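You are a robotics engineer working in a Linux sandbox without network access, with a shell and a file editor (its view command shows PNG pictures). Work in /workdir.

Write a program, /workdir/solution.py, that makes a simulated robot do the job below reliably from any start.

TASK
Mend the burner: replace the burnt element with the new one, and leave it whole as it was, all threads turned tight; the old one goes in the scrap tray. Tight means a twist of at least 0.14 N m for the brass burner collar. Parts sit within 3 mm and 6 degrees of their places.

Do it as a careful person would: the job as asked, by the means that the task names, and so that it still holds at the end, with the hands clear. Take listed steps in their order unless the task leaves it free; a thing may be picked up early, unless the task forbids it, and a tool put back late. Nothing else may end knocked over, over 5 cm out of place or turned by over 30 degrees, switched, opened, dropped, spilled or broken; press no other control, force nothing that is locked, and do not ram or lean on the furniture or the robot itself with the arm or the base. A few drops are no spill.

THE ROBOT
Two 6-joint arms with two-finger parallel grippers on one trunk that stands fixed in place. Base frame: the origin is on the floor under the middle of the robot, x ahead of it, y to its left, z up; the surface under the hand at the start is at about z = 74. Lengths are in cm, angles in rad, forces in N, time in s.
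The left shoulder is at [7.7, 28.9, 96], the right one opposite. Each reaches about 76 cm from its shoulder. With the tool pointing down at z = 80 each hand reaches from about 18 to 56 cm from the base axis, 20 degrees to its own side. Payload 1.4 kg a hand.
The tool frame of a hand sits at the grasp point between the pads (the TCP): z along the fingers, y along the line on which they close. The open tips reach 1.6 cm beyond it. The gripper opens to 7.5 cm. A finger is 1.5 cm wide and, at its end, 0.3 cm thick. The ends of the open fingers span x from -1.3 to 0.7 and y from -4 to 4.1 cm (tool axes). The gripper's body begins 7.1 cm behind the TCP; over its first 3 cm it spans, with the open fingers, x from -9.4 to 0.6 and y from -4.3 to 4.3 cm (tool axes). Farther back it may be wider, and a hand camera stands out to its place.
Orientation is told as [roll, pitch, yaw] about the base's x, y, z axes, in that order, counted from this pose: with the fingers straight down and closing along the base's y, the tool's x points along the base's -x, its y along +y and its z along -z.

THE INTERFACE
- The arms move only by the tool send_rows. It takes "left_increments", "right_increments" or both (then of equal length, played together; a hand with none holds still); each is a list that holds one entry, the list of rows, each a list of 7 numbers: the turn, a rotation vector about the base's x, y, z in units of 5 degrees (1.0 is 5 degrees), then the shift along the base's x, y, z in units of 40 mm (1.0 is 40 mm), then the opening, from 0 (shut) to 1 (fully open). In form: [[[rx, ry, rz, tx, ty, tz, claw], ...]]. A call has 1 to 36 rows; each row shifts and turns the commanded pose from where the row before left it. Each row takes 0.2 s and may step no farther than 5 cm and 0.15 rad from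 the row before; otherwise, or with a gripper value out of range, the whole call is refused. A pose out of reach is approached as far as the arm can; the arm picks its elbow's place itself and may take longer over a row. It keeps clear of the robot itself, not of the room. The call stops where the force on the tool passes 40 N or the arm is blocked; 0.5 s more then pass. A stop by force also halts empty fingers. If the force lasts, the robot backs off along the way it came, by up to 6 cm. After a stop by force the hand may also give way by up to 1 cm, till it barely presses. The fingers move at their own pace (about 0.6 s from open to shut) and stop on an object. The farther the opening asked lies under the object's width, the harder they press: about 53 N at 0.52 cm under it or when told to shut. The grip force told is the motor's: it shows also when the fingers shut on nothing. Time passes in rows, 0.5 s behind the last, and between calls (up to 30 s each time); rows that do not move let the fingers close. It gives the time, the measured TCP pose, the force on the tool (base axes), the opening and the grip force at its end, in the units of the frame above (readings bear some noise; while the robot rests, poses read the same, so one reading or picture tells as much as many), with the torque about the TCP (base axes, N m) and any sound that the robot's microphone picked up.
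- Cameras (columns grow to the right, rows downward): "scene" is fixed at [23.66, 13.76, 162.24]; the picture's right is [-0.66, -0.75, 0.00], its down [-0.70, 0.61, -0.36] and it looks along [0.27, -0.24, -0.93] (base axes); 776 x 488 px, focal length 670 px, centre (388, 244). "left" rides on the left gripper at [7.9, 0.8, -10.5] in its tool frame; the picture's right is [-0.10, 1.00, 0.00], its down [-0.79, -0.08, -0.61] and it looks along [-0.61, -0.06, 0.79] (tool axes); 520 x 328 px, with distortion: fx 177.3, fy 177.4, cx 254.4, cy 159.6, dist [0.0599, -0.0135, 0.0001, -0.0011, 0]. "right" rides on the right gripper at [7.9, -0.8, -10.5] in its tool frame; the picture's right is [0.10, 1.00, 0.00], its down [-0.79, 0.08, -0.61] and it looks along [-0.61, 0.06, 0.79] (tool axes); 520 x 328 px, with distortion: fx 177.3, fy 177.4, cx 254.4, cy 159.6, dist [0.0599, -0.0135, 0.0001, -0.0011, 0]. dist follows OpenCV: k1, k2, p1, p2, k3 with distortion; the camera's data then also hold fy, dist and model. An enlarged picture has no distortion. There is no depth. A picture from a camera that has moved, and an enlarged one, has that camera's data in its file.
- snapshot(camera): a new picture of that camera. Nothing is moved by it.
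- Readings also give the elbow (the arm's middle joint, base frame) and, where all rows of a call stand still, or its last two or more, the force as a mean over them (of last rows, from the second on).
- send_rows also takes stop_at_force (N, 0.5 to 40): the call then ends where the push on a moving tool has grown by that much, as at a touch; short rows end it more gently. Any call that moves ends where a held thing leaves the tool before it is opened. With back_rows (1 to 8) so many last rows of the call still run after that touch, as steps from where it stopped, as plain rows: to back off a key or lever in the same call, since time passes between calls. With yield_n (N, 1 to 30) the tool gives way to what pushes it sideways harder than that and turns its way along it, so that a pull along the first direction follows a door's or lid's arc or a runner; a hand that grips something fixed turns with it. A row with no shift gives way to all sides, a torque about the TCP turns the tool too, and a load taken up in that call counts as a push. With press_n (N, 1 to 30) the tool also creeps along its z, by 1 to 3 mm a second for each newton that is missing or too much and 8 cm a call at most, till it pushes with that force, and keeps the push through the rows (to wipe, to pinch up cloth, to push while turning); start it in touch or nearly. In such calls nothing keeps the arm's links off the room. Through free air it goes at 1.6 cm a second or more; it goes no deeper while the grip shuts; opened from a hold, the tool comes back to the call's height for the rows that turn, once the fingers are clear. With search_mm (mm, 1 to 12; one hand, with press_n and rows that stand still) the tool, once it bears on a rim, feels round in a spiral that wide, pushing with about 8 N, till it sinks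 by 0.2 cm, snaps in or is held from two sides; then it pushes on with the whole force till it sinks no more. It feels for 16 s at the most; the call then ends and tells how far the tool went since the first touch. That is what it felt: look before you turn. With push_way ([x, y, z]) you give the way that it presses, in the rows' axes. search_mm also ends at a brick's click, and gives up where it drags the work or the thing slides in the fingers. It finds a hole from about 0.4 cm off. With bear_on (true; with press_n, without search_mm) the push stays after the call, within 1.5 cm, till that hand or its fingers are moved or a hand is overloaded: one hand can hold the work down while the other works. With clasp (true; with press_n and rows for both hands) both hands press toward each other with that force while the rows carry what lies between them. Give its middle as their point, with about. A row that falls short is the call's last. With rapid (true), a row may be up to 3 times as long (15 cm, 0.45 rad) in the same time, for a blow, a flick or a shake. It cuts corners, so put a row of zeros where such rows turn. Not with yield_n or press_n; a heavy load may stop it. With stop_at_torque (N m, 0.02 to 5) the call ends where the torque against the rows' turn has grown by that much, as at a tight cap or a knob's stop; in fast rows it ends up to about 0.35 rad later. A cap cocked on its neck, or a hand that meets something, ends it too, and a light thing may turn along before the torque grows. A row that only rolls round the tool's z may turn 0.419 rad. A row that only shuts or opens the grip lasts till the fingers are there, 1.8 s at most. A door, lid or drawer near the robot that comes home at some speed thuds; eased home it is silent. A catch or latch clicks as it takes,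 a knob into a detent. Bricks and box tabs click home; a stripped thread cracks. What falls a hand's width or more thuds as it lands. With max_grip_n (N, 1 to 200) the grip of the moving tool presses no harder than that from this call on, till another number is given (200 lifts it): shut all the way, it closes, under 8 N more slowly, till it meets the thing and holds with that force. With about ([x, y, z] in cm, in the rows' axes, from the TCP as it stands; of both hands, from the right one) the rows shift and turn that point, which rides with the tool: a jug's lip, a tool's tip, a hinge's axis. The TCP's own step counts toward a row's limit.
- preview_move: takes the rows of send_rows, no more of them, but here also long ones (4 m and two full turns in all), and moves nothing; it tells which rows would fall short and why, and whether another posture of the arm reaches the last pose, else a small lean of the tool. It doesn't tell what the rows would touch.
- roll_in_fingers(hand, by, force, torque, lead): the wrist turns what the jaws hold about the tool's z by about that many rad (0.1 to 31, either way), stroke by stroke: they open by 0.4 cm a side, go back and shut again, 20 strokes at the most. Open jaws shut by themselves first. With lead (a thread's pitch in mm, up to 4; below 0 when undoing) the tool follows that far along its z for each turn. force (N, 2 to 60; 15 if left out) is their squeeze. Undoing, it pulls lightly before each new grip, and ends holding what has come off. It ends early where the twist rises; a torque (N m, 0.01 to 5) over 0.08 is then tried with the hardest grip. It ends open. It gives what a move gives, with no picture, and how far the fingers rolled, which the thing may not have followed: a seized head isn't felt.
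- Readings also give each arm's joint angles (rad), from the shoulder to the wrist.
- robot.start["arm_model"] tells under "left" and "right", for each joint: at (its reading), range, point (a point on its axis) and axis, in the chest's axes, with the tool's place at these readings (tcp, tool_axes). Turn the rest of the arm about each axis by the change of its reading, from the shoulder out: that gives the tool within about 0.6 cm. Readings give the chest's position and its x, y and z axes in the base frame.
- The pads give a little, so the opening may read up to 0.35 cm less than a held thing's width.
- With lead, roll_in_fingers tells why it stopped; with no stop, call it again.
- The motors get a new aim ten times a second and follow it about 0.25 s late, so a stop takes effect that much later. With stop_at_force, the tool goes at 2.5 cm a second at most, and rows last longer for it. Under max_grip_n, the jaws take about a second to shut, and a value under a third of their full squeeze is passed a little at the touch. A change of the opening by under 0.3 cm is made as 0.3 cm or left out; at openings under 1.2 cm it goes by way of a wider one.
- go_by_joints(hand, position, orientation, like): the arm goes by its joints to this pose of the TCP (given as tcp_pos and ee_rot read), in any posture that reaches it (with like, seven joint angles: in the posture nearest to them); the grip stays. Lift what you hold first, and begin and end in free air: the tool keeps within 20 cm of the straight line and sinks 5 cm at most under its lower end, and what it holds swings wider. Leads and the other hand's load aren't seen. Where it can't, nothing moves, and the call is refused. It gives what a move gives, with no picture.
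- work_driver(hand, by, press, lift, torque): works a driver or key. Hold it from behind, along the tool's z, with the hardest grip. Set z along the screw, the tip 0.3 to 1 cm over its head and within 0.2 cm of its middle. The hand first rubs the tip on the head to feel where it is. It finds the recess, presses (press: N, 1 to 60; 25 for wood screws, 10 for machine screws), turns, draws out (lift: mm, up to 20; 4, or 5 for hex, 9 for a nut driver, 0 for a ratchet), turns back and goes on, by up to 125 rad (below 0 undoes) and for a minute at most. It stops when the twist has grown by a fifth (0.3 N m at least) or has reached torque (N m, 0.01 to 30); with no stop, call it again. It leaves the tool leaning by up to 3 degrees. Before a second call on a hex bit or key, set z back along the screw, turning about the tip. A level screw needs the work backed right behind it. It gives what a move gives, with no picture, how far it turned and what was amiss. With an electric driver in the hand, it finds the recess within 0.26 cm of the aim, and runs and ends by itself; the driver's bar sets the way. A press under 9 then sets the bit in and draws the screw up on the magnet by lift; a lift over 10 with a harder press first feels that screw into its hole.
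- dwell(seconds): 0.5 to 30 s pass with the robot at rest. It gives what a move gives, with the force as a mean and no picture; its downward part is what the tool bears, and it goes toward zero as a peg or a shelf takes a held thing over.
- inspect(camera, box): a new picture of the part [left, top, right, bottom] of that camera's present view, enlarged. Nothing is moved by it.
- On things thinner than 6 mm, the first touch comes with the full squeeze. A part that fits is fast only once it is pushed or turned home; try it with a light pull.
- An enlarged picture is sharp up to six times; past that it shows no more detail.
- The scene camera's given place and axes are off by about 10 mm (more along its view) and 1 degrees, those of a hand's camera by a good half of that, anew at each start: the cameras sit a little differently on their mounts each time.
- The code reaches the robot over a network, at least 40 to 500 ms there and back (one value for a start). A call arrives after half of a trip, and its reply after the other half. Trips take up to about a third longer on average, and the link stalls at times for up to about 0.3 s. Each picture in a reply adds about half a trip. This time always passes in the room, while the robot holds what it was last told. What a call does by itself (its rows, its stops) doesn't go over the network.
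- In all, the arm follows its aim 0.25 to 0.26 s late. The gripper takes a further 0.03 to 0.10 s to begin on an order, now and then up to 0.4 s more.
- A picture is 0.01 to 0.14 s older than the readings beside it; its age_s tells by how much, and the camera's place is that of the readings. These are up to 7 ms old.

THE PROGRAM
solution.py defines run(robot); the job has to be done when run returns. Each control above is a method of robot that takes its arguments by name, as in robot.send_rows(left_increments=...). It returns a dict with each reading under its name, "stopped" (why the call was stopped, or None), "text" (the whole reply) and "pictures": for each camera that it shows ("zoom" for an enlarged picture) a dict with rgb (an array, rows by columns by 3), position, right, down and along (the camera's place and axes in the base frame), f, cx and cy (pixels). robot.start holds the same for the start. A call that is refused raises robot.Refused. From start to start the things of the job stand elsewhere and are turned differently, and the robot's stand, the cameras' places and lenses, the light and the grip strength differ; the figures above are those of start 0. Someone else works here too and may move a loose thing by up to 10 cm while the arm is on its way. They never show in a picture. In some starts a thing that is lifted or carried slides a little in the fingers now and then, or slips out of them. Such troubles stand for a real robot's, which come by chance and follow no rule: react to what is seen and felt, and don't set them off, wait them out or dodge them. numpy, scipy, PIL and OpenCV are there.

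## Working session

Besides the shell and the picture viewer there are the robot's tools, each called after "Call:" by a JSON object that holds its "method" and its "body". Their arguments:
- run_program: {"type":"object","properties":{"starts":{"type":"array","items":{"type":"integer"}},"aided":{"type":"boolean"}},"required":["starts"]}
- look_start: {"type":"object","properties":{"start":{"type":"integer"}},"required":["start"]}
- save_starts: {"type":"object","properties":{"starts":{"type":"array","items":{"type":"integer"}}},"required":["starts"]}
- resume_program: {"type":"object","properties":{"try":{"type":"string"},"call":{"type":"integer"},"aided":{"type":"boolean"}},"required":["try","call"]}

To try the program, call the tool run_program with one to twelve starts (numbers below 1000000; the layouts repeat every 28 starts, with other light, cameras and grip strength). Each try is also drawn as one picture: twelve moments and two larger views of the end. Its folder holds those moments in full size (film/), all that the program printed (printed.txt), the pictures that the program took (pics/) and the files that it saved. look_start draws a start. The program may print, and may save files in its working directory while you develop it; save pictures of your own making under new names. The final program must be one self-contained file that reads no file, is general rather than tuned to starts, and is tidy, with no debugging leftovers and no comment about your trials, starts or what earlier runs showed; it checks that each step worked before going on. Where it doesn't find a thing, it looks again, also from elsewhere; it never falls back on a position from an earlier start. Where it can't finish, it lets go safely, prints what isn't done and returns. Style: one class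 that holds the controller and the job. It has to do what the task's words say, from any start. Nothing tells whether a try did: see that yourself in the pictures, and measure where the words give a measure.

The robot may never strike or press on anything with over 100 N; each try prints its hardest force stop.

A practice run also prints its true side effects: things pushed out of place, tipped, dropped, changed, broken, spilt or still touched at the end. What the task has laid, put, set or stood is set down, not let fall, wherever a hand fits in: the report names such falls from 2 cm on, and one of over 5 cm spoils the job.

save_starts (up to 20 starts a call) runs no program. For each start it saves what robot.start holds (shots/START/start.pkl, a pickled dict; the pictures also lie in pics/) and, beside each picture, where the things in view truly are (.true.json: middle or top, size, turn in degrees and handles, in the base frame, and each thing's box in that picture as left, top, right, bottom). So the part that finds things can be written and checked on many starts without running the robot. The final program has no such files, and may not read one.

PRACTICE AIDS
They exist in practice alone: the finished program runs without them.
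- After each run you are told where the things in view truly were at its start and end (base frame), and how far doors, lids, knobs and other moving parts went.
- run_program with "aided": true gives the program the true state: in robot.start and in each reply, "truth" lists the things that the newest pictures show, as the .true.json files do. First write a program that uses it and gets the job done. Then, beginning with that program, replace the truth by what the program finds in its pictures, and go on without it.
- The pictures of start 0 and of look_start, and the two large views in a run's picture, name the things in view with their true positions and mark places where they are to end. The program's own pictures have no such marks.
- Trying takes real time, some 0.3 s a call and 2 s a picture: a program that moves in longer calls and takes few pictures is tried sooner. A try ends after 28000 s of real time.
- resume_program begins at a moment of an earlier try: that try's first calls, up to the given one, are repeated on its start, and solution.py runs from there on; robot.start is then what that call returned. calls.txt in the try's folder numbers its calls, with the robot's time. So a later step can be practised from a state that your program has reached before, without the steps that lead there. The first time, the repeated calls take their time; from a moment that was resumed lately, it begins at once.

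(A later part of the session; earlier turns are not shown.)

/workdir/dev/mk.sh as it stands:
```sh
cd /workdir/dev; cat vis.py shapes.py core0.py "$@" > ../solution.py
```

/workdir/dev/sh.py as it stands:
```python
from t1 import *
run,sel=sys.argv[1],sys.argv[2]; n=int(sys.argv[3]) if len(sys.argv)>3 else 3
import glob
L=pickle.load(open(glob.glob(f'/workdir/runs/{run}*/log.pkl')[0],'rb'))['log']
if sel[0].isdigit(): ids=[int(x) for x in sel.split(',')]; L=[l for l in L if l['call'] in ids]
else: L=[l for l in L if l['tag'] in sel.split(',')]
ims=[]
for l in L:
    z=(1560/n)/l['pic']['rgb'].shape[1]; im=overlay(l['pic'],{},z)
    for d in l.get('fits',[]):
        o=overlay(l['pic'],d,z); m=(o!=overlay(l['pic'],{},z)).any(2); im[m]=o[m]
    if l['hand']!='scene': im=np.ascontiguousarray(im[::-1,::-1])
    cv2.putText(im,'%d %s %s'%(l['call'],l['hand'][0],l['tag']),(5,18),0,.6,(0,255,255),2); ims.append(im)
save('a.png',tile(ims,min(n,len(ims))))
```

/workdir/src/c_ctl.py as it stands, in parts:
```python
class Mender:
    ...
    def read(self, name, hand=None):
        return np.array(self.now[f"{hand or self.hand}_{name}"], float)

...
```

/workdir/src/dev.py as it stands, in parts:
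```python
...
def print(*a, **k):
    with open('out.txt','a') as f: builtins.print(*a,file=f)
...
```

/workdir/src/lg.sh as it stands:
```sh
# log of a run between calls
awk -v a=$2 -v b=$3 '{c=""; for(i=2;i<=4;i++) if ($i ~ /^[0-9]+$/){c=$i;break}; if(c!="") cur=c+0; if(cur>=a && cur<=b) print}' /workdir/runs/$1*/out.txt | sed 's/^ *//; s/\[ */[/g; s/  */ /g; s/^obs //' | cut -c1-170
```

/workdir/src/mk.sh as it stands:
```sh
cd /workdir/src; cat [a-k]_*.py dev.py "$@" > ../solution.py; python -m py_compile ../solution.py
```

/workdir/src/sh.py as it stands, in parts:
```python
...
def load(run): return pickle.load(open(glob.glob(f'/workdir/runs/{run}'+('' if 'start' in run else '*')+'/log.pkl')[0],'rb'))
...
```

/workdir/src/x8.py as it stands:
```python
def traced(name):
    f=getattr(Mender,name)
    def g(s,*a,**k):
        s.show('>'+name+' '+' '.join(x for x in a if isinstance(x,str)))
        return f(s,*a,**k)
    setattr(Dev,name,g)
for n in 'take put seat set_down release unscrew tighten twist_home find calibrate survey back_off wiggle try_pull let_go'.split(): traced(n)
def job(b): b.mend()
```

```bash
cd /workdir/runs/032_start57 && ls; ls pics | wc -l; ls pics | head -8; sed -n 1,4p calls.txt | cut -c1-250; cut -c1-60 calls.txt | sed -n '120,200p' | awk '{printf "%s %s %s %s| ",$1,$2,$3,$4}' | cut -c1-2500
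```

```text
calls.txt
film
film.png
pics
printed.txt
solution.py
526
000_left.json
000_left.png
000_right.json
000_right.png
000_scene.json
000_scene.png
004_zoom.json
004_zoom.png
1 4.5 s send_rows
2 6.7 s send_rows
3 6.9 s inspect
4 7.4 s inspect
120 239.5 s send_rows| 121 240.7 s send_rows| 122 242.0 s send_rows| 123 246.6 s send_rows| 124 246.9 s inspect| 125 247.3 s inspect| 126 249.9 s send_rows| 127 253.4 s send_rows| 128 256.2 s send_rows| 129 256.5 s inspect| 130 261.0 s send_rows| 131 261.3 s inspect| 132 264.3 s send_rows| 133 264.5 s inspect| 134 267.0 s send_rows| 135 270.4 s send_rows| 136 270.6 s inspect| 137 273.4 s send_rows| 138 273.6 s inspect| 139 277.5 s send_rows| 140 279.9 s send_rows| 141 280.1 s inspect| 142 281.8 s send_rows| 143 285.4 s send_rows| 144 286.5 s send_rows| 145 287.9 s send_rows| 146 290.7 s send_rows| 147 290.9 s inspect| 148 294.0 s send_rows| 149 296.8 s send_rows| 150 297.1 s inspect| 151 297.5 s inspect| 152 300.4 s send_rows| 153 302.2 s send_rows| 154 302.4 s inspect| 155 302.9 s inspect| 156 305.9 s send_rows| 157 306.2 s inspect| 158 306.6 s inspect| 159 307.3 s inspect| 160 307.8 s inspect| 161 308.3 s inspect| 162 308.8 s inspect| 163 323.8 s send_rows| 164 324.1 s inspect| 165 327.9 s send_rows| 166 328.2 s inspect| 167 328.7 s inspect| 168 329.3 s inspect| 169 329.7 s inspect| 170 330.3 s inspect| 171 330.8 s inspect| 172 346.1 s send_rows| 173 346.4 s inspect| 174 351.3 s send_rows| 175 351.6 s inspect| 176 352.1 s inspect| 177 352.7 s inspect| 178 353.3 s inspect| 179 353.9 s inspect| 180 354.3 s inspect| 181 373.0 s send_rows| 182 373.2 s inspect| 183 377.5 s send_rows| 184 377.8 s inspect| 185 378.3 s inspect| 186 379.0 s inspect| 187 379.4 s inspect| 188 380.0 s inspect| 189 380.6 s inspect| 190 396.7 s send_rows|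 191 396.9 s inspect| 192 403.2 s send_rows| 193 403.4 s inspect| 194 403.9 s inspect| 195 404.6 s inspect| 196 405.2 s inspect| 197 405.6 s inspect| 198 406.2 s inspect| 199 426.3 s send_rows| 200 432.2 s send_rows| 
```

```bash
cd /workdir/src && cat > pv.py <<'E'
# python pv.py ncols RUN:c1,c2 | RUN:a-b   -> pictures taken at those calls (final-program runs)
import sys,glob,cv2,numpy as np
n=int(sys.argv[1]); ims=[]; W=1560//n; H=W*328//520
for a in sys.argv[2:]:
    run,sel=a.split(':'); d='/workdir/runs/'+run
    calls=[int(l.split()[0]) for l in open(d+'/calls.txt') if 'inspect' in l]
    fs=sorted(glob.glob(d+'/pics/*_zoom.png'),key=lambda f:int(f.split('/')[-1].split('_')[0]))
    want=set()
    for x in sel.split(','):
        lo,_,hi=x.partition('-'); want|=set(range(int(lo),int(hi or lo)+1))
    for c,f in zip(calls,fs):
        if c in want:
            im=cv2.resize(cv2.imread(f),(W,H),interpolation=cv2.INTER_AREA); cv2.putText(im,str(c),(3,16),0,.55,(255,255,0),2); ims.append(im)
while len(ims)%n: ims.append(0*ims[0])
cv2.imwrite('/workdir/view/a.png',np.vstack([np.hstack(ims[i:i+n]) for i in range(0,len(ims),n)])); print(len(ims),len(calls),len(fs))
E
python pv.py 5 032_start57:95-160
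```

```text
25 260 260
```

View /workdir/view/a.png

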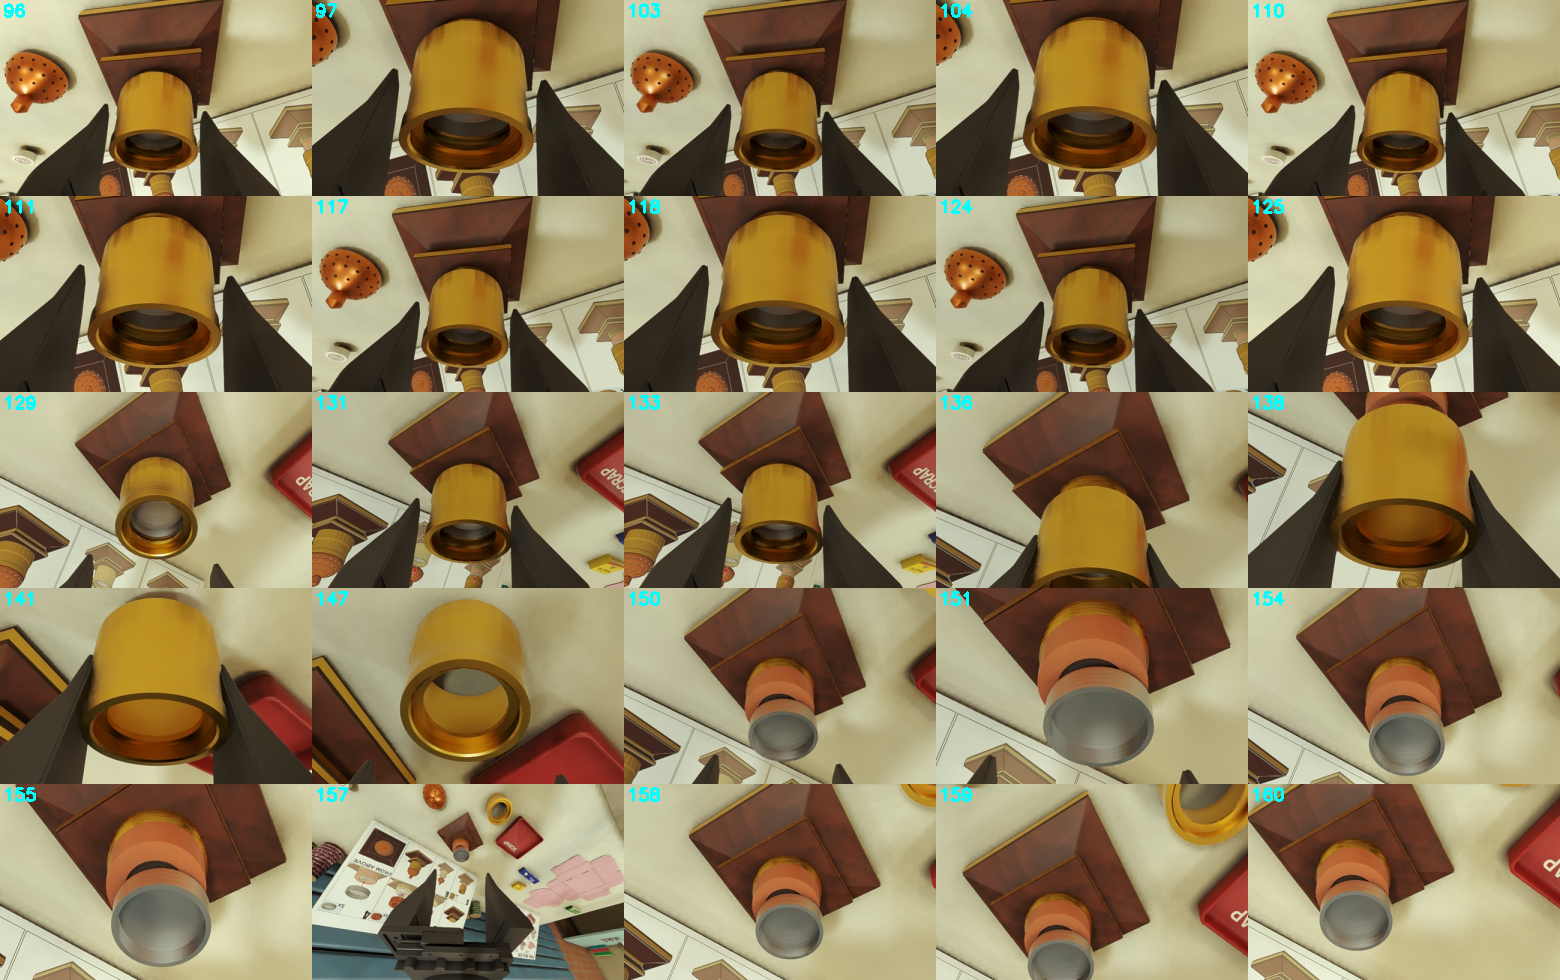

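```bash
cd /workdir/src && cat > probe.py <<'E'
def run(robot):
    s=robot.start
    print({k:s[k] for k in s if k.startswith('right_') and 'joint' not in k and 'elbow' not in k})
    seen={}
    for cam in ('right','scene','left'):
        r=robot.snapshot(camera=cam)
        for o in r.get('truth') or []: seen[o['name']]=o
    for n,o in seen.items():
        if any(w in n for w in('dish','collar','guard','incense burner')): print(n,o['centre'],o['tilt'],o['yaw'])
E
cp probe.py ../solution.py
python - <<'E'
from sh import *
last=None
for l in load('031_start20')['log']:
    o=l['truth'].get('steel incense dish'); c=l['truth'].get('brass burner collar')
    if o and 150<l['call']<440 and (o['centre'],o['tilt'])!=last: print(l['call'],o['centre'],o['tilt'],c and c['centre']); last=(o['centre'],o['tilt'])
E
sh lg.sh 031_start20 170 199 | cut -c1-150
```

```text
155 [37.1, 10.4, 82.4] 0 [37.1, 10.4, 82.5]
188 [37.0, 10.2, 82.4] 0 [37.1, 10.4, 82.5]
209 [45.3, -0.3, 74.7] 0 [40.6, -2.6, 76.5]
170 collar S 0.90 [38.24 9.98 79.95] t0.3 y23 true [37.1, 10.4, 82.5] t0 y-166 err [1.15 -0.43 0. ]
mv 171 [37.8 10. 87.7] miss [-0.08 0.12 0.25] 0.002 sag [0.18 -0.12 -0.09] [6.2, 9.6, 1.5]
mv 172 [38. 9.8 90.2] miss [0.08 -0.06 -0.13] 0.006 sag [0.16 -0.08 -0.01] [-0.9, -1.3, -0.4]
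mv 173 ~ [38. 9.8 90.1] miss [0.06 -0.07 0. ] 0.004 sag [0.18 -0.1 -0.04] [-0.8, -0.9, -0.5]
174 burner 0.80 [38.25 10.03 74. ] t0.1 y23 true [37.1, 10.4, 77.1] t0 y-66 err [1.15 -0.37 0. ]
mv 175 ~ [38. 9.7 82.8] miss [0.1 0.01 0.04] 0.003 sag [0.24 -0.16 -0.04] [-5.9, -7.8, -0.5]
176 burner 0.89 [38.23 10.02 74. ] t0.1 y23 true [37.1, 10.4, 77.1] t0 y-66 err [1.14 -0.38 0. ]
mv 177 ~ [38. 9.8 82.8] miss [0.06 -0.03 0.05] 0.001 sag [0.33 -0.15 -0.01] [-0.9, 0.0, -1.1]
178 burner 0.89 [38.25 10.06 74. ] t0.1 y23 true [37.1, 10.4, 77.1] t0 y-66 err [1.16 -0.34 0. ]
DROP 179 ('collar', np.True_) 3.2
mv 180 [38. 9.6 85.5] miss [0.08 0.21 0.76] 0.018 sag [0.38 -0.18 0.04] [-0.9, -0.4, -3.2]
mv 181 [38.1 9.9 86.6] miss [-0.06 -0.14 -0.09] 0.003 sag [0.38 -0.18 0.04] [1.5, -0.1, 0.3]
mv 182 [38.1 9.7 89.2] miss [-0.11 0.03 0.06] 0.003 sag [0.38 -0.18 0.04] [-0.9, -0.3, -1.4]
Trying again: the collar slipped out of the fingers.
mv 183 [38.2 9.7 89.2] miss [-0.03 0.01 0.01] 0.002 sag [0.38 -0.18 0.04] [-5.8, -7.8, -1.4]
mv 185 [37.8 9.2 89.2] miss [0.01 -0.03 0.11] 0.002 sag [0.38 -0.18 0.04] [0.5, 1.0, 0.2]
mv 186 [37.8 9.3 94.7] miss [-0.18 -0.05 0.01] 0.007 sag [0.39 -0.18 0.06] [1.4, 0.7, 0.1]
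mv 187 [37.6 9.3 93. ] miss [-0.02 -0.03 -0.02] 0.003 sag [0.33 -0.2 0.06] [1.3, 1.4, 0.8]
188 burner 0.71 [38.24 10.05 74. ] t0.1 y23 true [37.1, 10.4, 77.1] t0 y-66 err [1.15 -0.35 0. ]
mv 190 [38. 9.7 90.2] miss [0.06 0.07 -0.19] 0.005 sag [0.33 -0.21 0.06] [-0.8, -1.0, 0.0]
mv 191 ~ [38.1 9.8 90.2] miss [-0.01 -0.03 -0.13] 0.004 sag [0.34 -0.19 0.01] [-2.5, -1.8, -1.3]
192 burner 0.80 [38.27 10.06 74. ] t0.1 y23 true [37.1, 10.4, 77.1] t0 y-66 err [1.17 -0.34 0. ]
mv 193 ~ [38.1 9.8 82.8] miss [-0.03 -0.03 0.03] 0.004 sag [0.33 -0.22 -0.11] [-0.6, -1.2, 0.2]
194 burner 0.86 [38.24 10.09 74. ] t0.1 y23 true [37.1, 10.4, 77.1] t0 y-66 err [1.15 -0.32 0. ]
mv 196 ~ [38. 9.6 84. ] miss [0.18 0.24 0.6 ] 0.013 sag [0.3 -0.25 -0.08] [-0.9, -1.3, -1.4]
mv 198 [38. 9.5 87.1] miss [0.16 0.27 0.9 ] 0.026 sag [0.3 -0.25 -0.08] [-1.8, -1.6, -2.4]
199 collar H 0.92 [38.12 9.74 84.25] t0.8 y24 true [36.9, 10.1, 86.8] t1 y-164 err [1.25 -0.34 -0. ]
```

Call:
{"method": "resume_program", "body": {"try": "032_start57", "call": 135, "aided": true}}

```text
start 57: the program ran to its end; ended at 272 s after 3 calls; force stops 0; side effects: ib collar is still touched; picture: runs/033_start57/film.png
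truly, at the start (base frame, cm): incense burner middle [47.4, -7.9, 77.1], turned -116.0 degrees; new element middle [50.8, -38.4, 75.2], turned -29.0 degrees; pierced copper dome middle [47.4, -7.9, 86.5], turned -116.0 degrees; brass burner collar middle [47.4, -7.9, 81.7], turned -116.0 degrees; scrap tray top [37.3, 8.0, 74.4], turned -90.0 degrees; scrap tray middle [37.3, 8.0, 75.1], turned -90.0 degrees; spares block middle [37.3, -36.5, 74.8], turned -90.0 degrees; kohl pencil box middle [45.3, 27.5, 74.8], turned -93.0 degrees; pink mailer right inner wall middle [33.1, 35.1, 74.1], turned to 0.0 degrees (shut 90.0, open 0.0); leaflet middle [68.3, -11.8, 87.3], turned -92.0 degrees; pink mailer right wall top middle [33.1, 38.5, 74.1], turned to 0.0 degrees (shut 90.0, open 0.0); nose pin box middle [52.5, 30.0, 74.9], turned -86.0 degrees; pink mailer right outer wall middle [33.1, 42.0, 74.1], turned to -0.0 degrees (shut 90.0, open 0.0); pink mailer right front ear middle [24.4, 43.0, 74.1], turned to -0.0 degrees (shut 90.0, open 0.0)
truly, at the end (base frame, cm): incense burner middle [47.5, -8.0, 77.1], turned -115.0 degrees; new element middle [50.8, -38.4, 75.2], turned -29.0 degrees; clay guard ring middle [47.4, -8.1, 81.1], turned -114.0 degrees; steel incense dish middle [47.4, -8.1, 82.4], turned -114.0 degrees; pierced copper dome middle [42.0, -19.6, 76.9], turned -134.0 degrees; brass burner collar middle [47.2, -8.2, 83.8], turned 151.0 degrees; scrap tray top [37.3, 8.0, 74.4], turned -90.0 degrees; leaflet middle [68.3, -11.8, 87.3], turned -92.0 degrees; scrap tray middle [37.3, 8.0, 75.1], turned -90.0 degrees; pink mailer right inner wall middle [33.1, 35.1, 74.1], turned to 0.0 degrees (shut 90.0, open 0.0); pink mailer right wall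 top middle [33.1, 38.5, 74.1], turned to 0.0 degrees (shut 90.0, open 0.0); pink mailer right outer wall middle [33.1, 42.0, 74.1], turned to -0.0 degrees (shut 90.0, open 0.0); spares block middle [37.3, -36.5, 74.8], turned -90.0 degrees; pink mailer right back ear middle [41.8, 43.0, 74.1], turned to 0.0 degrees (shut 90.0, open 0.0); kohl pencil box middle [45.3, 27.5, 74.8], turned -93.0 degrees; nose pin box middle [52.5, 30.0, 74.9], turned -86.0 degrees
truly, parts that move: pink mailer right inner wall turns from 90 (shut) to 0 (open) degrees: 0 at the start, 0 to 0 on the way, 0 at the end; pink mailer right wall top turns from 90 (shut) to 0 (open) degrees: 0 at the start, 0 to 0 on the way, 0 at the end; pink mailer right outer wall turns from 90 (shut) to 0 (open) degrees: -0 at the start, -0 to -0 on the way, -0 at the end; pink mailer right front ear turns from 90 (shut) to 0 (open) degrees: -0 at the start, -0 to -0 on the way, -0 at the end; pink mailer right back ear turns from 90 (shut) to 0 (open) degrees: 0 at the start, 0 to 0 on the way, 0 at the end; pink mailer right lid wing turns from 90 (shut) to 0 (open) degrees: 0 at the start, 0 to 0 on the way, 0 at the end; pink mailer front wall turns from 90 (shut) to 0 (open) degrees: 0 at the start, 0 to 0 on the way, 0 at the end
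{'right_tcp_pos': [47.03, -7.23, 84.6], 'right_ee_rot': [-0.002, -0.302, 0.517], 'right_ft_force': [-5.5, -4.6, -1.6], 'right_moment': [-0.02, 0.03, 0.05], 'right_opening': 5.78, 'right_grip_force': 31.0}
incense burner [47.5, -8.0, 77.1] 0 -115.0
steel incense dish [47.4, -8.1, 82.4] 0 -114.0
brass burner collar [47.2, -8.2, 83.8] 1 151.0
clay guard ring [47.4, -8.1, 81.1] 0 -115.0
```

Call:
{"method": "resume_program", "body": {"try": "032_start57", "call": 137, "aided": true}}

```text
start 57: the program ran to its end; ended at 275 s after 3 calls; force stops 0; side effects: ib collar is still touched; picture: runs/034_start57/film.png
truly, at the start (base frame, cm): incense burner middle [47.4, -7.9, 77.1], turned -116.0 degrees; new element middle [50.8, -38.4, 75.2], turned -29.0 degrees; pierced copper dome middle [47.4, -7.9, 86.5], turned -116.0 degrees; brass burner collar middle [47.4, -7.9, 81.7], turned -116.0 degrees; scrap tray top [37.3, 8.0, 74.4], turned -90.0 degrees; scrap tray middle [37.3, 8.0, 75.1], turned -90.0 degrees; spares block middle [37.3, -36.5, 74.8], turned -90.0 degrees; kohl pencil box middle [45.3, 27.5, 74.8], turned -93.0 degrees; pink mailer right inner wall middle [33.1, 35.1, 74.1], turned to 0.0 degrees (shut 90.0, open 0.0); leaflet middle [68.3, -11.8, 87.3], turned -92.0 degrees; pink mailer right wall top middle [33.1, 38.5, 74.1], turned to 0.0 degrees (shut 90.0, open 0.0); nose pin box middle [52.5, 30.0, 74.9], turned -86.0 degrees; pink mailer right outer wall middle [33.1, 42.0, 74.1], turned to -0.0 degrees (shut 90.0, open 0.0); pink mailer right front ear middle [24.4, 43.0, 74.1], turned to -0.0 degrees (shut 90.0, open 0.0)
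truly, at the end (base frame, cm): incense burner middle [47.5, -8.0, 77.1], turned -115.0 degrees; new element middle [50.8, -38.4, 75.2], turned -29.0 degrees; clay guard ring middle [47.4, -8.1, 81.1], turned -114.0 degrees; steel incense dish middle [47.4, -8.0, 83.3], turned -112.0 degrees; pierced copper dome middle [42.0, -19.6, 76.9], turned -134.0 degrees; brass burner collar middle [47.1, -8.2, 86.9], turned 151.0 degrees; burnt element middle [47.4, -8.0, 80.4], turned -115.0 degrees; scrap tray top [37.3, 8.0, 74.4], turned -90.0 degrees; leaflet middle [68.3, -11.8, 87.3], turned -92.0 degrees; scrap tray middle [37.3, 8.0, 75.1], turned -90.0 degrees; pink mailer right inner wall middle [33.1, 35.1, 74.1], turned to 0.0 degrees (shut 90.0, open 0.0); pink mailer right wall top middle [33.1, 38.5, 74.1], turned to 0.0 degrees (shut 90.0, open 0.0); pink mailer right outer wall middle [33.1, 42.0, 74.1], turned to -0.0 degrees (shut 90.0, open 0.0); spares block middle [37.3, -36.5, 74.8], turned -90.0 degrees; pink mailer right back ear middle [41.8, 43.0, 74.1], turned to 0.0 degrees (shut 90.0, open 0.0); kohl pencil box middle [45.3, 27.5, 74.8], turned -93.0 degrees
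truly, parts that move: pink mailer right inner wall turns from 90 (shut) to 0 (open) degrees: 0 at the start, 0 to 0 on the way, 0 at the end; pink mailer right wall top turns from 90 (shut) to 0 (open) degrees: 0 at the start, 0 to 0 on the way, 0 at the end; pink mailer right outer wall turns from 90 (shut) to 0 (open) degrees: -0 at the start, -0 to -0 on the way, -0 at the end; pink mailer right front ear turns from 90 (shut) to 0 (open) degrees: -0 at the start, -0 to -0 on the way, -0 at the end; pink mailer right back ear turns from 90 (shut) to 0 (open) degrees: 0 at the start, 0 to 0 on the way, 0 at the end
{'right_tcp_pos': [47.04, -7.44, 87.76], 'right_ee_rot': [0.0, -0.29, 0.515], 'right_ft_force': [0.4, -1.1, -2.4], 'right_moment': [-0.01, -0.01, 0.01], 'right_opening': 5.78, 'right_grip_force': 31.0}
incense burner [47.5, -8.0, 77.1] 0 -115.0
clay guard ring [47.4, -8.1, 81.1] 0 -114.0
steel incense dish [47.4, -8.0, 83.3] 25 -112.0
brass burner collar [47.1, -8.2, 86.9] 2 151.0
```

```bash
cd /workdir/src && cat > tp.py <<'E'
import glob,re,sys,numpy as np
for f in sorted(glob.glob('/workdir/runs/0[2-9]*/out.txt')):
    if f.split('/')[-2][:3]<sys.argv[1]: continue
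    L=open(f).read().split('\n')
    for i,l in enumerate(L):
        if l.startswith('>try_pull') or l.startswith('>draw_off'):
            h=l.split()[3]; out=[]
            for m in L[i+1:i+16]:
                if m.startswith('>') or 'DROP' in m or 'Trying' in m: break
                if m.strip().startswith('mv'):
                    v=[np.array(x.replace(',',' ').split(),float) for x in re.findall(r'\[([^\]]*)\]',m)]
                    d=v[0][:2]-(7.7,28.9*(1 if h=='l' else -1)); r=np.hypot(*d); d/=r
                    out.append('%5.2f %5.2f %5.2f'%(v[1][:2]@d,d[0]*v[1][1]-d[1]*v[1][0],v[1][2]))
            if len(out)>1: print(f.split('/')[-2],h,'r%.0f'%r,' | '.join(out))
E
python tp.py 020
```

```text
026_start14 r r44  0.26 -0.01  0.38 |  0.21  0.08  0.42
026_start2 r r38  0.20 -0.06  0.29 |  0.34  0.01  0.56
026_start37 l r45  0.28  0.03  0.53 |  0.40  0.04  0.81
027_start0 r r45  0.06 -0.02  0.34 |  0.07  0.02  0.63
027_start10 r r41  0.19  0.03  0.35 |  0.26  0.02  0.63
027_start11 r r40  0.30  0.11  0.36 |  0.31 -0.02  0.53
027_start12 r r45  0.23  0.03  0.57 |  0.27  0.01  0.42
027_start13 r r35  0.12 -0.01  0.35 |  0.14 -0.02  0.33
027_start4 r r41  0.26 -0.04  0.52 |  0.42 -0.03  0.58
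027_start5 r r34  0.26 -0.03  0.32 |  0.19  0.05  0.32
027_start6 r r37  0.28  0.12  0.45 |  0.22 -0.05  0.55
027_start7 r r43  0.15  0.01  0.38 |  0.16  0.01  0.79
027_start8 r r45 -0.05  0.01  1.08 | -0.04  0.02  0.12
027_start8 r r45  0.20 -0.02  0.53 |  0.18  0.08  0.44
029_start13 r r35  0.23 -0.06  0.48 |  0.14  0.07  0.31
029_start15 r r40  0.26 -0.01  0.30 |  0.30 -0.09  0.49
029_start16 r r26  0.26  0.06  0.21 |  0.12 -0.00  0.20
029_start17 r r46  0.32  0.02  0.68 |  0.19  0.01  0.71
029_start18 l r47  0.29  0.04  0.73 |  0.21  0.01  0.34
029_start19 r r34  0.24  0.03  0.31 |  0.28  0.04  0.35
029_start21 r r44  0.21 -0.01  0.38 |  0.11  0.02  0.57
029_start25 r r42  0.21 -0.04  0.63 | -0.06 -0.06  0.12
029_start25 r r41  0.30 -0.06  0.35 |  0.27 -0.07  0.65
029_start7 r r43  0.08  0.02  0.34 |  0.26 -0.02  0.43
029_start8 r r45 -0.11  0.00  0.83 | -0.11 -0.03 -0.14
029_start8 r r45  0.34  0.02  0.58 |  0.16  0.04  0.47
```

```bash
cd /workdir/src && cat > pv2.py <<'E'
import sys
for run in sys.argv[1:]:
    L=[l.split() for l in open(f'/workdir/runs/{run}/calls.txt')]
    print(run,' '.join(l[0] for l in L if l[3]=='inspect' and int(l[0])>140))
E
python pv2.py 032_start56; sed -i 's/interpolation=cv2.INTER_AREA);/interpolation=cv2.INTER_AREA)[::-1,::-1].copy();/' pv.py; python pv.py 8 032_start56:215-330
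```

```text
032_start56 142 145 147 150 156 159 160 162 164 166 169 172 178 181 183 186 189 190 196 199 202 203 204 205 206 207 209 212 214 217 218 221 222 228 231 233 235 236 239 241 242 244 245 247 248 250 251 255 256 260 263 269 272 273 274 275 276 277 279 282 284 286 288 290 293 294 296 297 299 300 302 303 305 306 308 309 311 312 314 315 317 318 322 323 326 328 330 333 335 336 338 339 341 342 345 346 350 351 354 356 359 362 363 365 366 368 369 371 372 384 385 389 390 393 395 397 403 404 410 411 417 418 424 425 431 432 438 439 445 446 452 453 471 472 480 481 488 490 492 494 497 500 501 503 504 506 507 509 510 514 515
64 206 206
```

View /workdir/view/a.png

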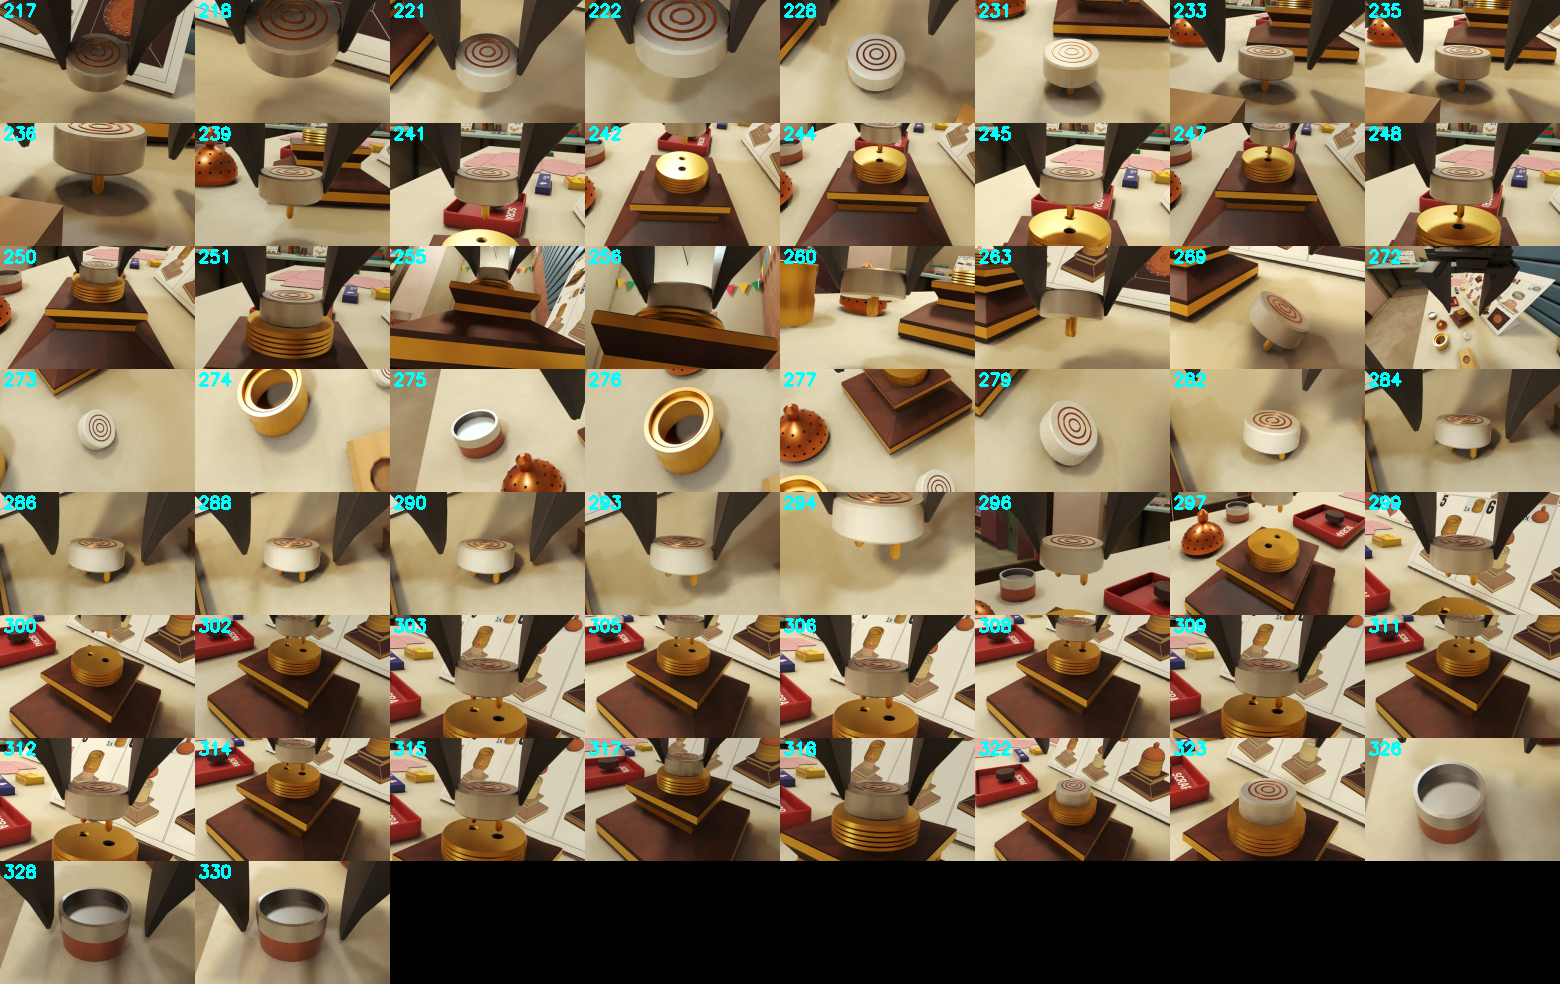

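```bash
cd /workdir/src && sh mk.sh x8.py && cat res.py br.sh lg.sh | cut -c1-220
```

```text
from off import *
# verdict of aided runs from the last truth
for d in sorted(glob.glob(f'/workdir/runs/{sys.argv[1]}*')):
    D=load(d.split('/')[-1]); t=D['tr']; first={}
    for l in D['log']:
        for k,o in l['truth'].items(): first.setdefault(k,o)
    g=lambda n:t.get(TRUE[n],dict(centre=[0,0,0],tilt=0,yaw=0)); B=g('burner'); txt=open(d+'/out.txt').read().split('\n')
    mv=lambda n:'%s %.1f/%d'%(n,norm(np.subtract(g(n)['centre'],first[TRUE[n]]['centre'])),(g(n)['yaw']-first[TRUE[n]]['yaw']+180)%360-180) if TRUE[n] in first else ''
    print(d.split('/')[-1],mv('burner'),mv('tray'),mv('block'),*['%s %.1f'%(n,g(n)['centre'][2]) for n in('new','dish','collar','dome','old')],txt[-2][4:])
    cur=0
    for l in txt:
        w=[x for x in l.split()[:4] if x.isdigit()]; cur=w[0] if w else cur
        if l.startswith(('Trying','Giving','Traceback','DROP')) and not ('slipped' in l and 'DROP' in ''.join(txt)) or 'Error' in l: print('    ',cur,l.replace('Trying again: ','')[:110])
# brief of runs
cd /workdir/runs
for d in $1*; do echo "== $d"; grep -v "^   \(obs\|mv\)" $d/out.txt | awk '/^>/{ if ($1!=">set_down" && $1!=">release" && $1!=">try_pull" && $1!=">back_off" && $1!=">put") {s=$1; for(i=2;i<=4;i++){ s=s" "$i; if ($i ~ /^[
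# log of a run between calls
awk -v a=$2 -v b=$3 '{c=""; for(i=2;i<=4;i++) if ($i ~ /^[0-9]+$/){c=$i;break}; if(c!="") cur=c+0; if(cur>=a && cur<=b) print}' /workdir/runs/$1*/out.txt | sed 's/^ *//; s/\[ */[/g; s/  */ /g; s/^obs //' | cut -c1-170
```

Call:
{"method": "run_program", "body": {"starts": [56,62,65,83], "aided": true}}

```text
start 56: the program ran to its end; ended at 832 s after 431 calls; force stops 0; side effects: none; picture: runs/035_start56/film.png
truly, at the start (base frame, cm): incense burner middle [49.1, -8.4, 77.1], turned -122.0 degrees; new element middle [40.7, -18.6, 75.2], turned 61.0 degrees; pierced copper dome middle [49.1, -8.4, 86.5], turned -122.0 degrees; brass burner collar middle [49.1, -8.4, 81.7], turned -122.0 degrees; scrap tray top [60.3, 7.6, 74.4], turned -135.0 degrees; spares block middle [28.8, -23.9, 74.8], turned -135.0 degrees; leaflet middle [68.6, -19.6, 87.3], turned -126.0 degrees; scrap tray middle [60.3, 7.6, 75.1], turned -135.0 degrees; white stone bangle middle [13.4, -47.0, 74.6], turned 45.0 degrees
truly, at the end (base frame, cm): incense burner middle [49.1, -8.6, 77.1], turned -122.0 degrees; new element middle [49.1, -8.6, 80.4], turned 57.0 degrees; pierced copper dome middle [49.2, -8.5, 86.5], turned -121.0 degrees; brass burner collar middle [49.1, -8.6, 81.7], turned 147.0 degrees; burnt element middle [60.6, 7.8, 75.6], turned -120.0 degrees; scrap tray top [60.3, 7.6, 74.4], turned -135.0 degrees; spares block middle [28.8, -23.9, 74.8], turned -135.0 degrees; velvet roll middle [19.6, -53.1, 78.6], turned 45.0 degrees; white stone bangle middle [13.4, -47.0, 74.6], turned 45.0 degrees; glass bangle pack middle [53.0, -58.7, 80.5], turned 145.0 degrees; brass knob middle [13.4, -59.3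, 75.3], turned 45.0 degrees; gold stone bangle middle [7.2, -53.2, 74.8], turned 45.0 degrees; leaflet middle [68.6, -19.6, 87.3], turned -126.0 degrees; glass bangle pack middle [49.5, -66.5, 78.2], turned 95.0 degrees; glass bangle pack middle [42.4, -70.7, 79.5], turned 45.0 degrees
truly, parts that move: pink mailer right inner wall turns from 90 (shut) to 0 (open) degrees: 0 at the start, 0 to 0 on the way, 0 at the end; pink mailer right wall top turns from 90 (shut) to 0 (open) degrees: 0 at the start, 0 to 0 on the way, 0 at the end; pink mailer right outer wall turns from 90 (shut) to 0 (open) degrees: -0 at the start, -0 to -0 on the way, -0 at the end; pink mailer right back ear turns from 90 (shut) to 0 (open) degrees: 0 at the start, 0 to 0 on the way, 0 at the end; pink mailer right front ear turns from 90 (shut) to 0 (open) degrees: -0 at the start, -0 to -0 on the way, -0 at the end; pink mailer right lid wing turns from 90 (shut) to 0 (open) degrees: 0 at the start, 0 to 0 on the way, 0 at the end

start 62: the program ran to its end; ended at 881 s after 469 calls; force stops 0; side effects: none; picture: runs/035_start62/film.png
truly, at the start (base frame, cm): incense burner middle [39.7, -9.8, 77.1], turned -57.0 degrees; new element middle [36.1, -47.5, 75.2], turned 24.0 degrees; pierced copper dome middle [39.7, -9.8, 86.5], turned -57.0 degrees; brass burner collar middle [39.7, -9.8, 81.7], turned -57.0 degrees; scrap tray top [42.3, 8.0, 74.4], turned -90.0 degrees; scrap tray middle [42.3, 8.0, 75.1], turned -90.0 degrees; spares block middle [42.3, -36.5, 74.8], turned -90.0 degrees; pink mailer right inner wall middle [38.1, 35.1, 74.1], turned to 0.0 degrees (shut 90.0, open 0.0); kohl pencil box middle [50.3, 27.5, 74.8], turned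 -93.0 degrees; leaflet middle [70.7, -14.6, 87.3], turned -108.0 degrees; pink mailer right wall top middle [38.1, 38.5, 74.1], turned to 0.0 degrees (shut 90.0, open 0.0); pink mailer right front ear middle [29.4, 43.0, 74.1], turned to -0.0 degrees (shut 90.0, open 0.0); pink mailer right outer wall middle [38.1, 42.0, 74.1], turned to -0.0 degrees (shut 90.0, open 0.0)
truly, at the end (base frame, cm): incense burner middle [39.8, -10.1, 77.1], turned -52.0 degrees; new element middle [39.8, -10.1, 80.4], turned 128.0 degrees; pierced copper dome middle [39.9, -10.1, 86.5], turned -52.0 degrees; brass burner collar middle [39.8, -10.1, 81.7], turned -157.0 degrees; burnt element middle [42.7, 8.3, 75.6], turned -45.0 degrees; scrap tray top [42.3, 8.0, 74.4], turned -90.0 degrees; pink mailer right inner wall middle [38.1, 35.1, 74.1], turned to 0.0 degrees (shut 90.0, open 0.0); pink mailer right wall top middle [38.1, 38.5, 74.1], turned to 0.0 degrees (shut 90.0, open 0.0); spares block middle [42.3, -36.5, 74.8], turned -90.0 degrees; pink mailer right front ear middle [29.4, 43.0, 74.1], turned to -0.0 degrees (shut 90.0, open 0.0); pink mailer right outer wall middle [38.1, 42.0, 74.1], turned to -0.0 degrees (shut 90.0, open 0.0); pink mailer right back ear middle [46.8, 43.0, 74.1], turned to 0.0 degrees (shut 90.0, open 0.0); kohl pencil box middle [50.3, 27.5, 74.8], turned -93.0 degrees; pink mailer front wall middle [29.3, 55.0, 74.1], turned to 0.0 degrees (shut 90.0, open 0.0); pink mailer middle [38.1, 55.0, 74.1], turned -90.0 degrees; nose pin box middle [57.5, 30.0, 74.9], turned -86.0 degrees
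truly, parts that move: pink mailer right inner wall turns from 90 (shut) to 0 (open) degrees: 0 at the start, 0 to 0 on the way, 0 at the end; pink mailer right wall top turns from 90 (shut) to 0 (open) degrees: 0 at the start, 0 to 0 on the way, 0 at the end; pink mailer right front ear turns from 90 (shut) to 0 (open) degrees: -0 at the start, -0 to -0 on the way, -0 at the end; pink mailer right outer wall turns from 90 (shut) to 0 (open) degrees: -0 at the start, -0 to -0 on the way, -0 at the end; pink mailer right back ear turns from 90 (shut) to 0 (open) degrees: 0 at the start, 0 to 0 on the way, 0 at the end; pink mailer front wall turns from 90 (shut) to 0 (open) degrees: 0 at the start, 0 to 0 on the way, 0 at the end; pink mailer right lid wing turns from 90 (shut) to 0 (open) degrees: 0 at the start, 0 to 0 on the way, 0 at the end

start 65: the program ran to its end; ended at 745 s after 434 calls; force stops 0; side effects: none; picture: runs/035_start65/film.png
truly, at the start (base frame, cm): incense burner middle [46.4, 6.3, 77.1], turned -167.0 degrees; new element middle [49.4, -7.7, 75.2], turned -139.0 degrees; pierced copper dome middle [46.4, 6.3, 86.5], turned -167.0 degrees; brass burner collar middle [46.4, 6.3, 81.7], turned -167.0 degrees; scrap tray top [60.4, -4.8, 74.4], turned -55.0 degrees; spares block middle [35.9, -16.8, 74.8], turned -135.0 degrees; red stone bangle middle [8.2, -27.6, 74.6], turned 45.0 degrees; gold stone bangle middle [14.3, -33.7, 74.8], turned 45.0 degrees; white stone bangle middle [20.5, -39.9, 74.6], turned 45.0 degrees; velvet roll middle [26.6, -46.0, 78.6], turned 45.0 degrees; scrap tray middle [60.4, -4.8, 75.1], turned -55.0 degrees
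truly, at the end (base frame, cm): incense burner middle [46.4, 6.3, 77.1], turned -167.0 degrees; new element middle [46.4, 6.3, 80.4], turned -168.0 degrees; pierced copper dome middle [46.4, 6.2, 86.5], turned -168.0 degrees; brass burner collar middle [46.4, 6.3, 81.7], turned -44.0 degrees; burnt element middle [61.1, -4.3, 75.6], turned -175.0 degrees; scrap tray top [60.4, -4.8, 74.4], turned -55.0 degrees; velvet roll middle [26.6, -46.0, 78.6], turned 45.0 degrees; white stone bangle middle [20.5, -39.9, 74.6], turned 45.0 degrees; spares block middle [35.9, -16.8, 74.8], turned -135.0 degrees; gold stone bangle middle [14.3, -33.7, 74.8], turned 45.0 degrees; brass knob middle [20.4, -52.3, 75.3], turned 45.0 degrees; gold stone bangle middle [14.3, -46.1, 74.8], turned 45.0 degrees; red stone bangle middle [8.2, -27.6, 74.6], turned 45.0 degrees; glass bangle pack middle [60.1, -51.6, 80.5], turned 145.0 degrees; glass bangle pack middle [49.5, -63.7, 79.5], turned 45.0 degrees; glass bangle pack middle [56.6, -59.4, 78.2], turned 95.0 degrees
truly, parts that move: pink mailer right inner wall turns from 90 (shut) to 0 (open) degrees: 0 at the start, 0 to 0 on the way, 0 at the end

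start 83: the program ran to its end; ended at 780 s after 400 calls; force stops 0; side effects: none; picture: runs/035_start83/film.png
truly, at the start (base frame, cm): incense burner middle [39.3, -8.7, 77.1], turned -67.0 degrees; new element middle [51.4, -18.3, 75.2], turned -170.0 degrees; pierced copper dome middle [39.3, -8.7, 86.5], turned -67.0 degrees; brass burner collar middle [39.3, -8.7, 81.7], turned -67.0 degrees; scrap tray top [42.3, 8.0, 74.4], turned -90.0 degrees; scrap tray middle [42.3, 8.0, 75.1], turned -90.0 degrees; spares block middle [42.3, -36.5, 74.8], turned -90.0 degrees; pink mailer right inner wall middle [38.1, 35.1, 74.1], turned to 0.0 degrees (shut 90.0, open 0.0); kohl pencil box middle [50.3, 27.5, 74.8], turned -93.0 degrees; leaflet middle [66.4, -12.1, 87.3], turned -85.0 degrees; pink mailer right wall top middle [38.1, 38.5, 74.1], turned to 0.0 degrees (shut 90.0, open 0.0); pink mailer right front ear middle [29.4, 43.0, 74.1], turned to -0.0 degrees (shut 90.0, open 0.0); pink mailer right outer wall middle [38.1, 42.0, 74.1], turned to -0.0 degrees (shut 90.0, open 0.0)
truly, at the end (base frame, cm): incense burner middle [39.4, -8.7, 77.1], turned -67.0 degrees; pierced copper dome middle [39.4, -8.6, 86.5], turned -72.0 degrees; brass burner collar middle [39.4, -8.7, 81.7], turned -163.0 degrees; burnt element middle [42.7, 8.4, 75.6], turned -46.0 degrees; scrap tray top [42.3, 8.0, 74.4], turned -90.0 degrees; pink mailer right inner wall middle [38.1, 35.1, 74.1], turned to 0.0 degrees (shut 90.0, open 0.0); pink mailer right wall top middle [38.1, 38.5, 74.1], turned to 0.0 degrees (shut 90.0, open 0.0); spares block middle [42.3, -36.5, 74.8], turned -90.0 degrees; pink mailer right front ear middle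 [29.4, 43.0, 74.1], turned to -0.0 degrees (shut 90.0, open 0.0); pink mailer right outer wall middle [38.1, 42.0, 74.1], turned to -0.0 degrees (shut 90.0, open 0.0); pink mailer right back ear middle [46.7, 43.0, 74.1], turned to 0.0 degrees (shut 90.0, open 0.0); kohl pencil box middle [50.3, 27.5, 74.8], turned -93.0 degrees; pink mailer front wall middle [29.3, 55.0, 74.1], turned to 0.0 degrees (shut 90.0, open 0.0); pink mailer middle [38.1, 55.0, 74.1], turned -90.0 degrees; nose pin box middle [57.5, 30.0, 74.9], turned -86.0 degrees; pink mailer right lid wing middle [55.6, 44.0, 74.1], turned to 0.0 degrees (shut 90.0, open 0.0)
truly, parts that move: pink mailer right inner wall turns from 90 (shut) to 0 (open) degrees: 0 at the start, 0 to 0 on the way, 0 at the end; pink mailer right wall top turns from 90 (shut) to 0 (open) degrees: 0 at the start, 0 to 0 on the way, 0 at the end; pink mailer right front ear turns from 90 (shut) to 0 (open) degrees: -0 at the start, -0 to -0 on the way, -0 at the end; pink mailer right outer wall turns from 90 (shut) to 0 (open) degrees: -0 at the start, -0 to -0 on the way, -0 at the end; pink mailer right back ear turns from 90 (shut) to 0 (open) degrees: 0 at the start, 0 to 0 on the way, 0 at the end; pink mailer front wall turns from 90 (shut) to 0 (open) degrees: 0 at the start, 0 to 0 on the way, 0 at the end; pink mailer right lid wing turns from 90 (shut) to 0 (open) degrees: 0 at the start, 0 to 0 on the way, 0 at the end
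```

```bash
cd /workdir/src && python res.py 035; cat > ho.py <<'E'
# statistics of observations of held parts: tilt error and failures
import glob,re,sys,numpy as np,collections
S=collections.defaultdict(list)
for f in sorted(glob.glob('/workdir/runs/0[2-9]*/out.txt')):
    r=f.split('/')[-2]
    if r[:3]<sys.argv[1]: continue
    for l in open(f):
        m=re.match(r'\s*obs (\d+) (\w+) (H|S|) ([\d.]+) (FAIL|) \[.*?\] t([\d.]+) y\S+ true \[.*?\] t(\d+) y\S+ err \[(.*)\]',l)
        if m and m[2] not in('burner','tray'):
            e=abs(float(m[6])-int(m[7])); z=float(m[8].split()[2]); S[m[2],m[3]].append((float(m[4]),e,z,bool(m[5])))
            if m[3] and (e>4.5 or abs(z)>.45 or m[5]): print(r,m[1],m[2],m[3],m[4],m[5],'t',m[6],m[7],'dz',z)
for k,v in sorted(S.items()):
    v=np.array(v); print(k,len(v),'share',np.percentile(v[:,0],[2,10,50]).round(2),'tilt',np.percentile(v[:,1],[50,90,98]).round(1),'dz',np.percentile(v[:,2],[2,50,98]).round(2))
E
python ho.py 026
```

```text
035_start56 burner 0.2/0 tray 0.0/0 block 0.0/0 new 80.4 dish 82.4 collar 81.7 dome 86.5 old 75.6 calls 431 clock 831.5 real 942 cpu 45
     209 the burnt element is not where it was.
035_start62 burner 0.3/5 tray 0.0/0 block 0.0/0 new 80.4 dish 82.4 collar 81.7 dome 86.5 old 75.6 calls 469 clock 881.2 real 974 cpu 54
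     217 the hand was stopped (out of reach).
     228 the new element is not where it was.
035_start65 burner 0.0/0 tray 0.0/0 block 0.0/0 new 80.4 dish 82.4 collar 81.7 dome 86.5 old 75.6 calls 434 clock 745.4 real 854 cpu 47
035_start83 burner 0.1/0 tray 0.0/0 block 0.0/0 new 80.4 dish 82.4 collar 81.7 dome 86.5 old 75.6 calls 400 clock 780.1 real 878 cpu 40
027_start7 221 guard H 0.96  t 0.5 1 dz 0.47
029_start16 314 new H 0.82  t 0.4 1 dz 0.71
031_start22 205 guard H 0.97  t 0.1 1 dz 0.55
031_start22 354 guard H 0.77  t 0.6 0 dz 0.64
035_start56 198 old H 0.78  t 18.9 0 dz 0.07
035_start56 202 old H 0.78  t 22.7 4 dz -0.04
035_start62 216 new H 0.87  t 44.4 0 dz -0.36
035_start62 221 new H 0.43 FAIL t 90.0 52 dz 0.08
('collar', '') 119 share [0.67 0.73 0.8 ] tilt [0.3 0.6 0.7] dz [-0.24  0.06  0.26]
('collar', 'H') 281 share [0.8  0.83 0.87] tilt [0.3 0.5 0.8] dz [-0.12  0.03  0.23]
('collar', 'S') 612 share [0.76 0.79 0.84] tilt [0.3 0.5 0.8] dz [-0.06  0.02  0.08]
('dish', '') 22 share [0.16 0.2  0.59] tilt [  0.4  41.4 103.4] dz [-0.14  0.02  2.22]
('dish', 'H') 5 share [0.58 0.64 0.78] tilt [0.2 0.5 0.6] dz [0.   0.02 0.11]
('dish', 'S') 1 share [0.78 0.78 0.78] tilt [0.1 0.1 0.1] dz [0.04 0.04 0.04]
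('dome', '') 117 share [0.04 0.83 0.89] tilt [ 0.5  0.9 84.2] dz [-10.26   0.14   0.33]
('dome', 'H') 232 share [0.71 0.75 0.85] tilt [0.8 1.7 1.9] dz [-0.03  0.12  0.32]
('dome', 'S') 28 share [0.69 0.74 0.84] tilt [0.5 0.8 0.8] dz [0.02 0.07 0.19]
('guard', '') 115 share [0.71 0.75 0.8 ] tilt [0.7 1.1 1.5] dz [-0.09  0.16  0.53]
('guard', 'H') 239 share [0.77 0.87 0.93] tilt [0.4 0.8 1. ] dz [-0.06  0.08  0.42]
('guard', 'S') 60 share [0.78 0.79 0.84] tilt [0.6 1.3 1.5] dz [-0.08  0.02  0.17]
('new', '') 200 share [0.16 0.61 0.84] tilt [  0.4   1.1 166.2] dz [-0.23  0.07  2.49]
('new', 'H') 246 share [0.62 0.72 0.82] tilt [0.3 0.7 0.9] dz [-0.08  0.01  0.22]
('new', 'S') 30 share [0.85 0.89 0.92] tilt [0.1 0.2 0.3] dz [-0.05 -0.02  0.02]
('old', '') 31 share [0.53 0.71 0.8 ] tilt [0.4 1.  9.2] dz [-0.17  0.18  0.48]
('old', 'H') 69 share [0.62 0.69 0.82] tilt [ 0.4  0.7 12.3] dz [-0.17  0.05  0.41]
('ring', '') 14 share [0.52 0.54 0.64] tilt [0.5 0.7 0.7] dz [-0.28 -0.05  0.12]
('ring', 'H') 7 share [0.61 0.63 0.66] tilt [0.3 0.4 0.5] dz [-0.25  0.08  0.16]
('ring', 'S') 1 share [0.75 0.75 0.75] tilt [0.2 0.2 0.2] dz [0.14 0.14 0.14]
```

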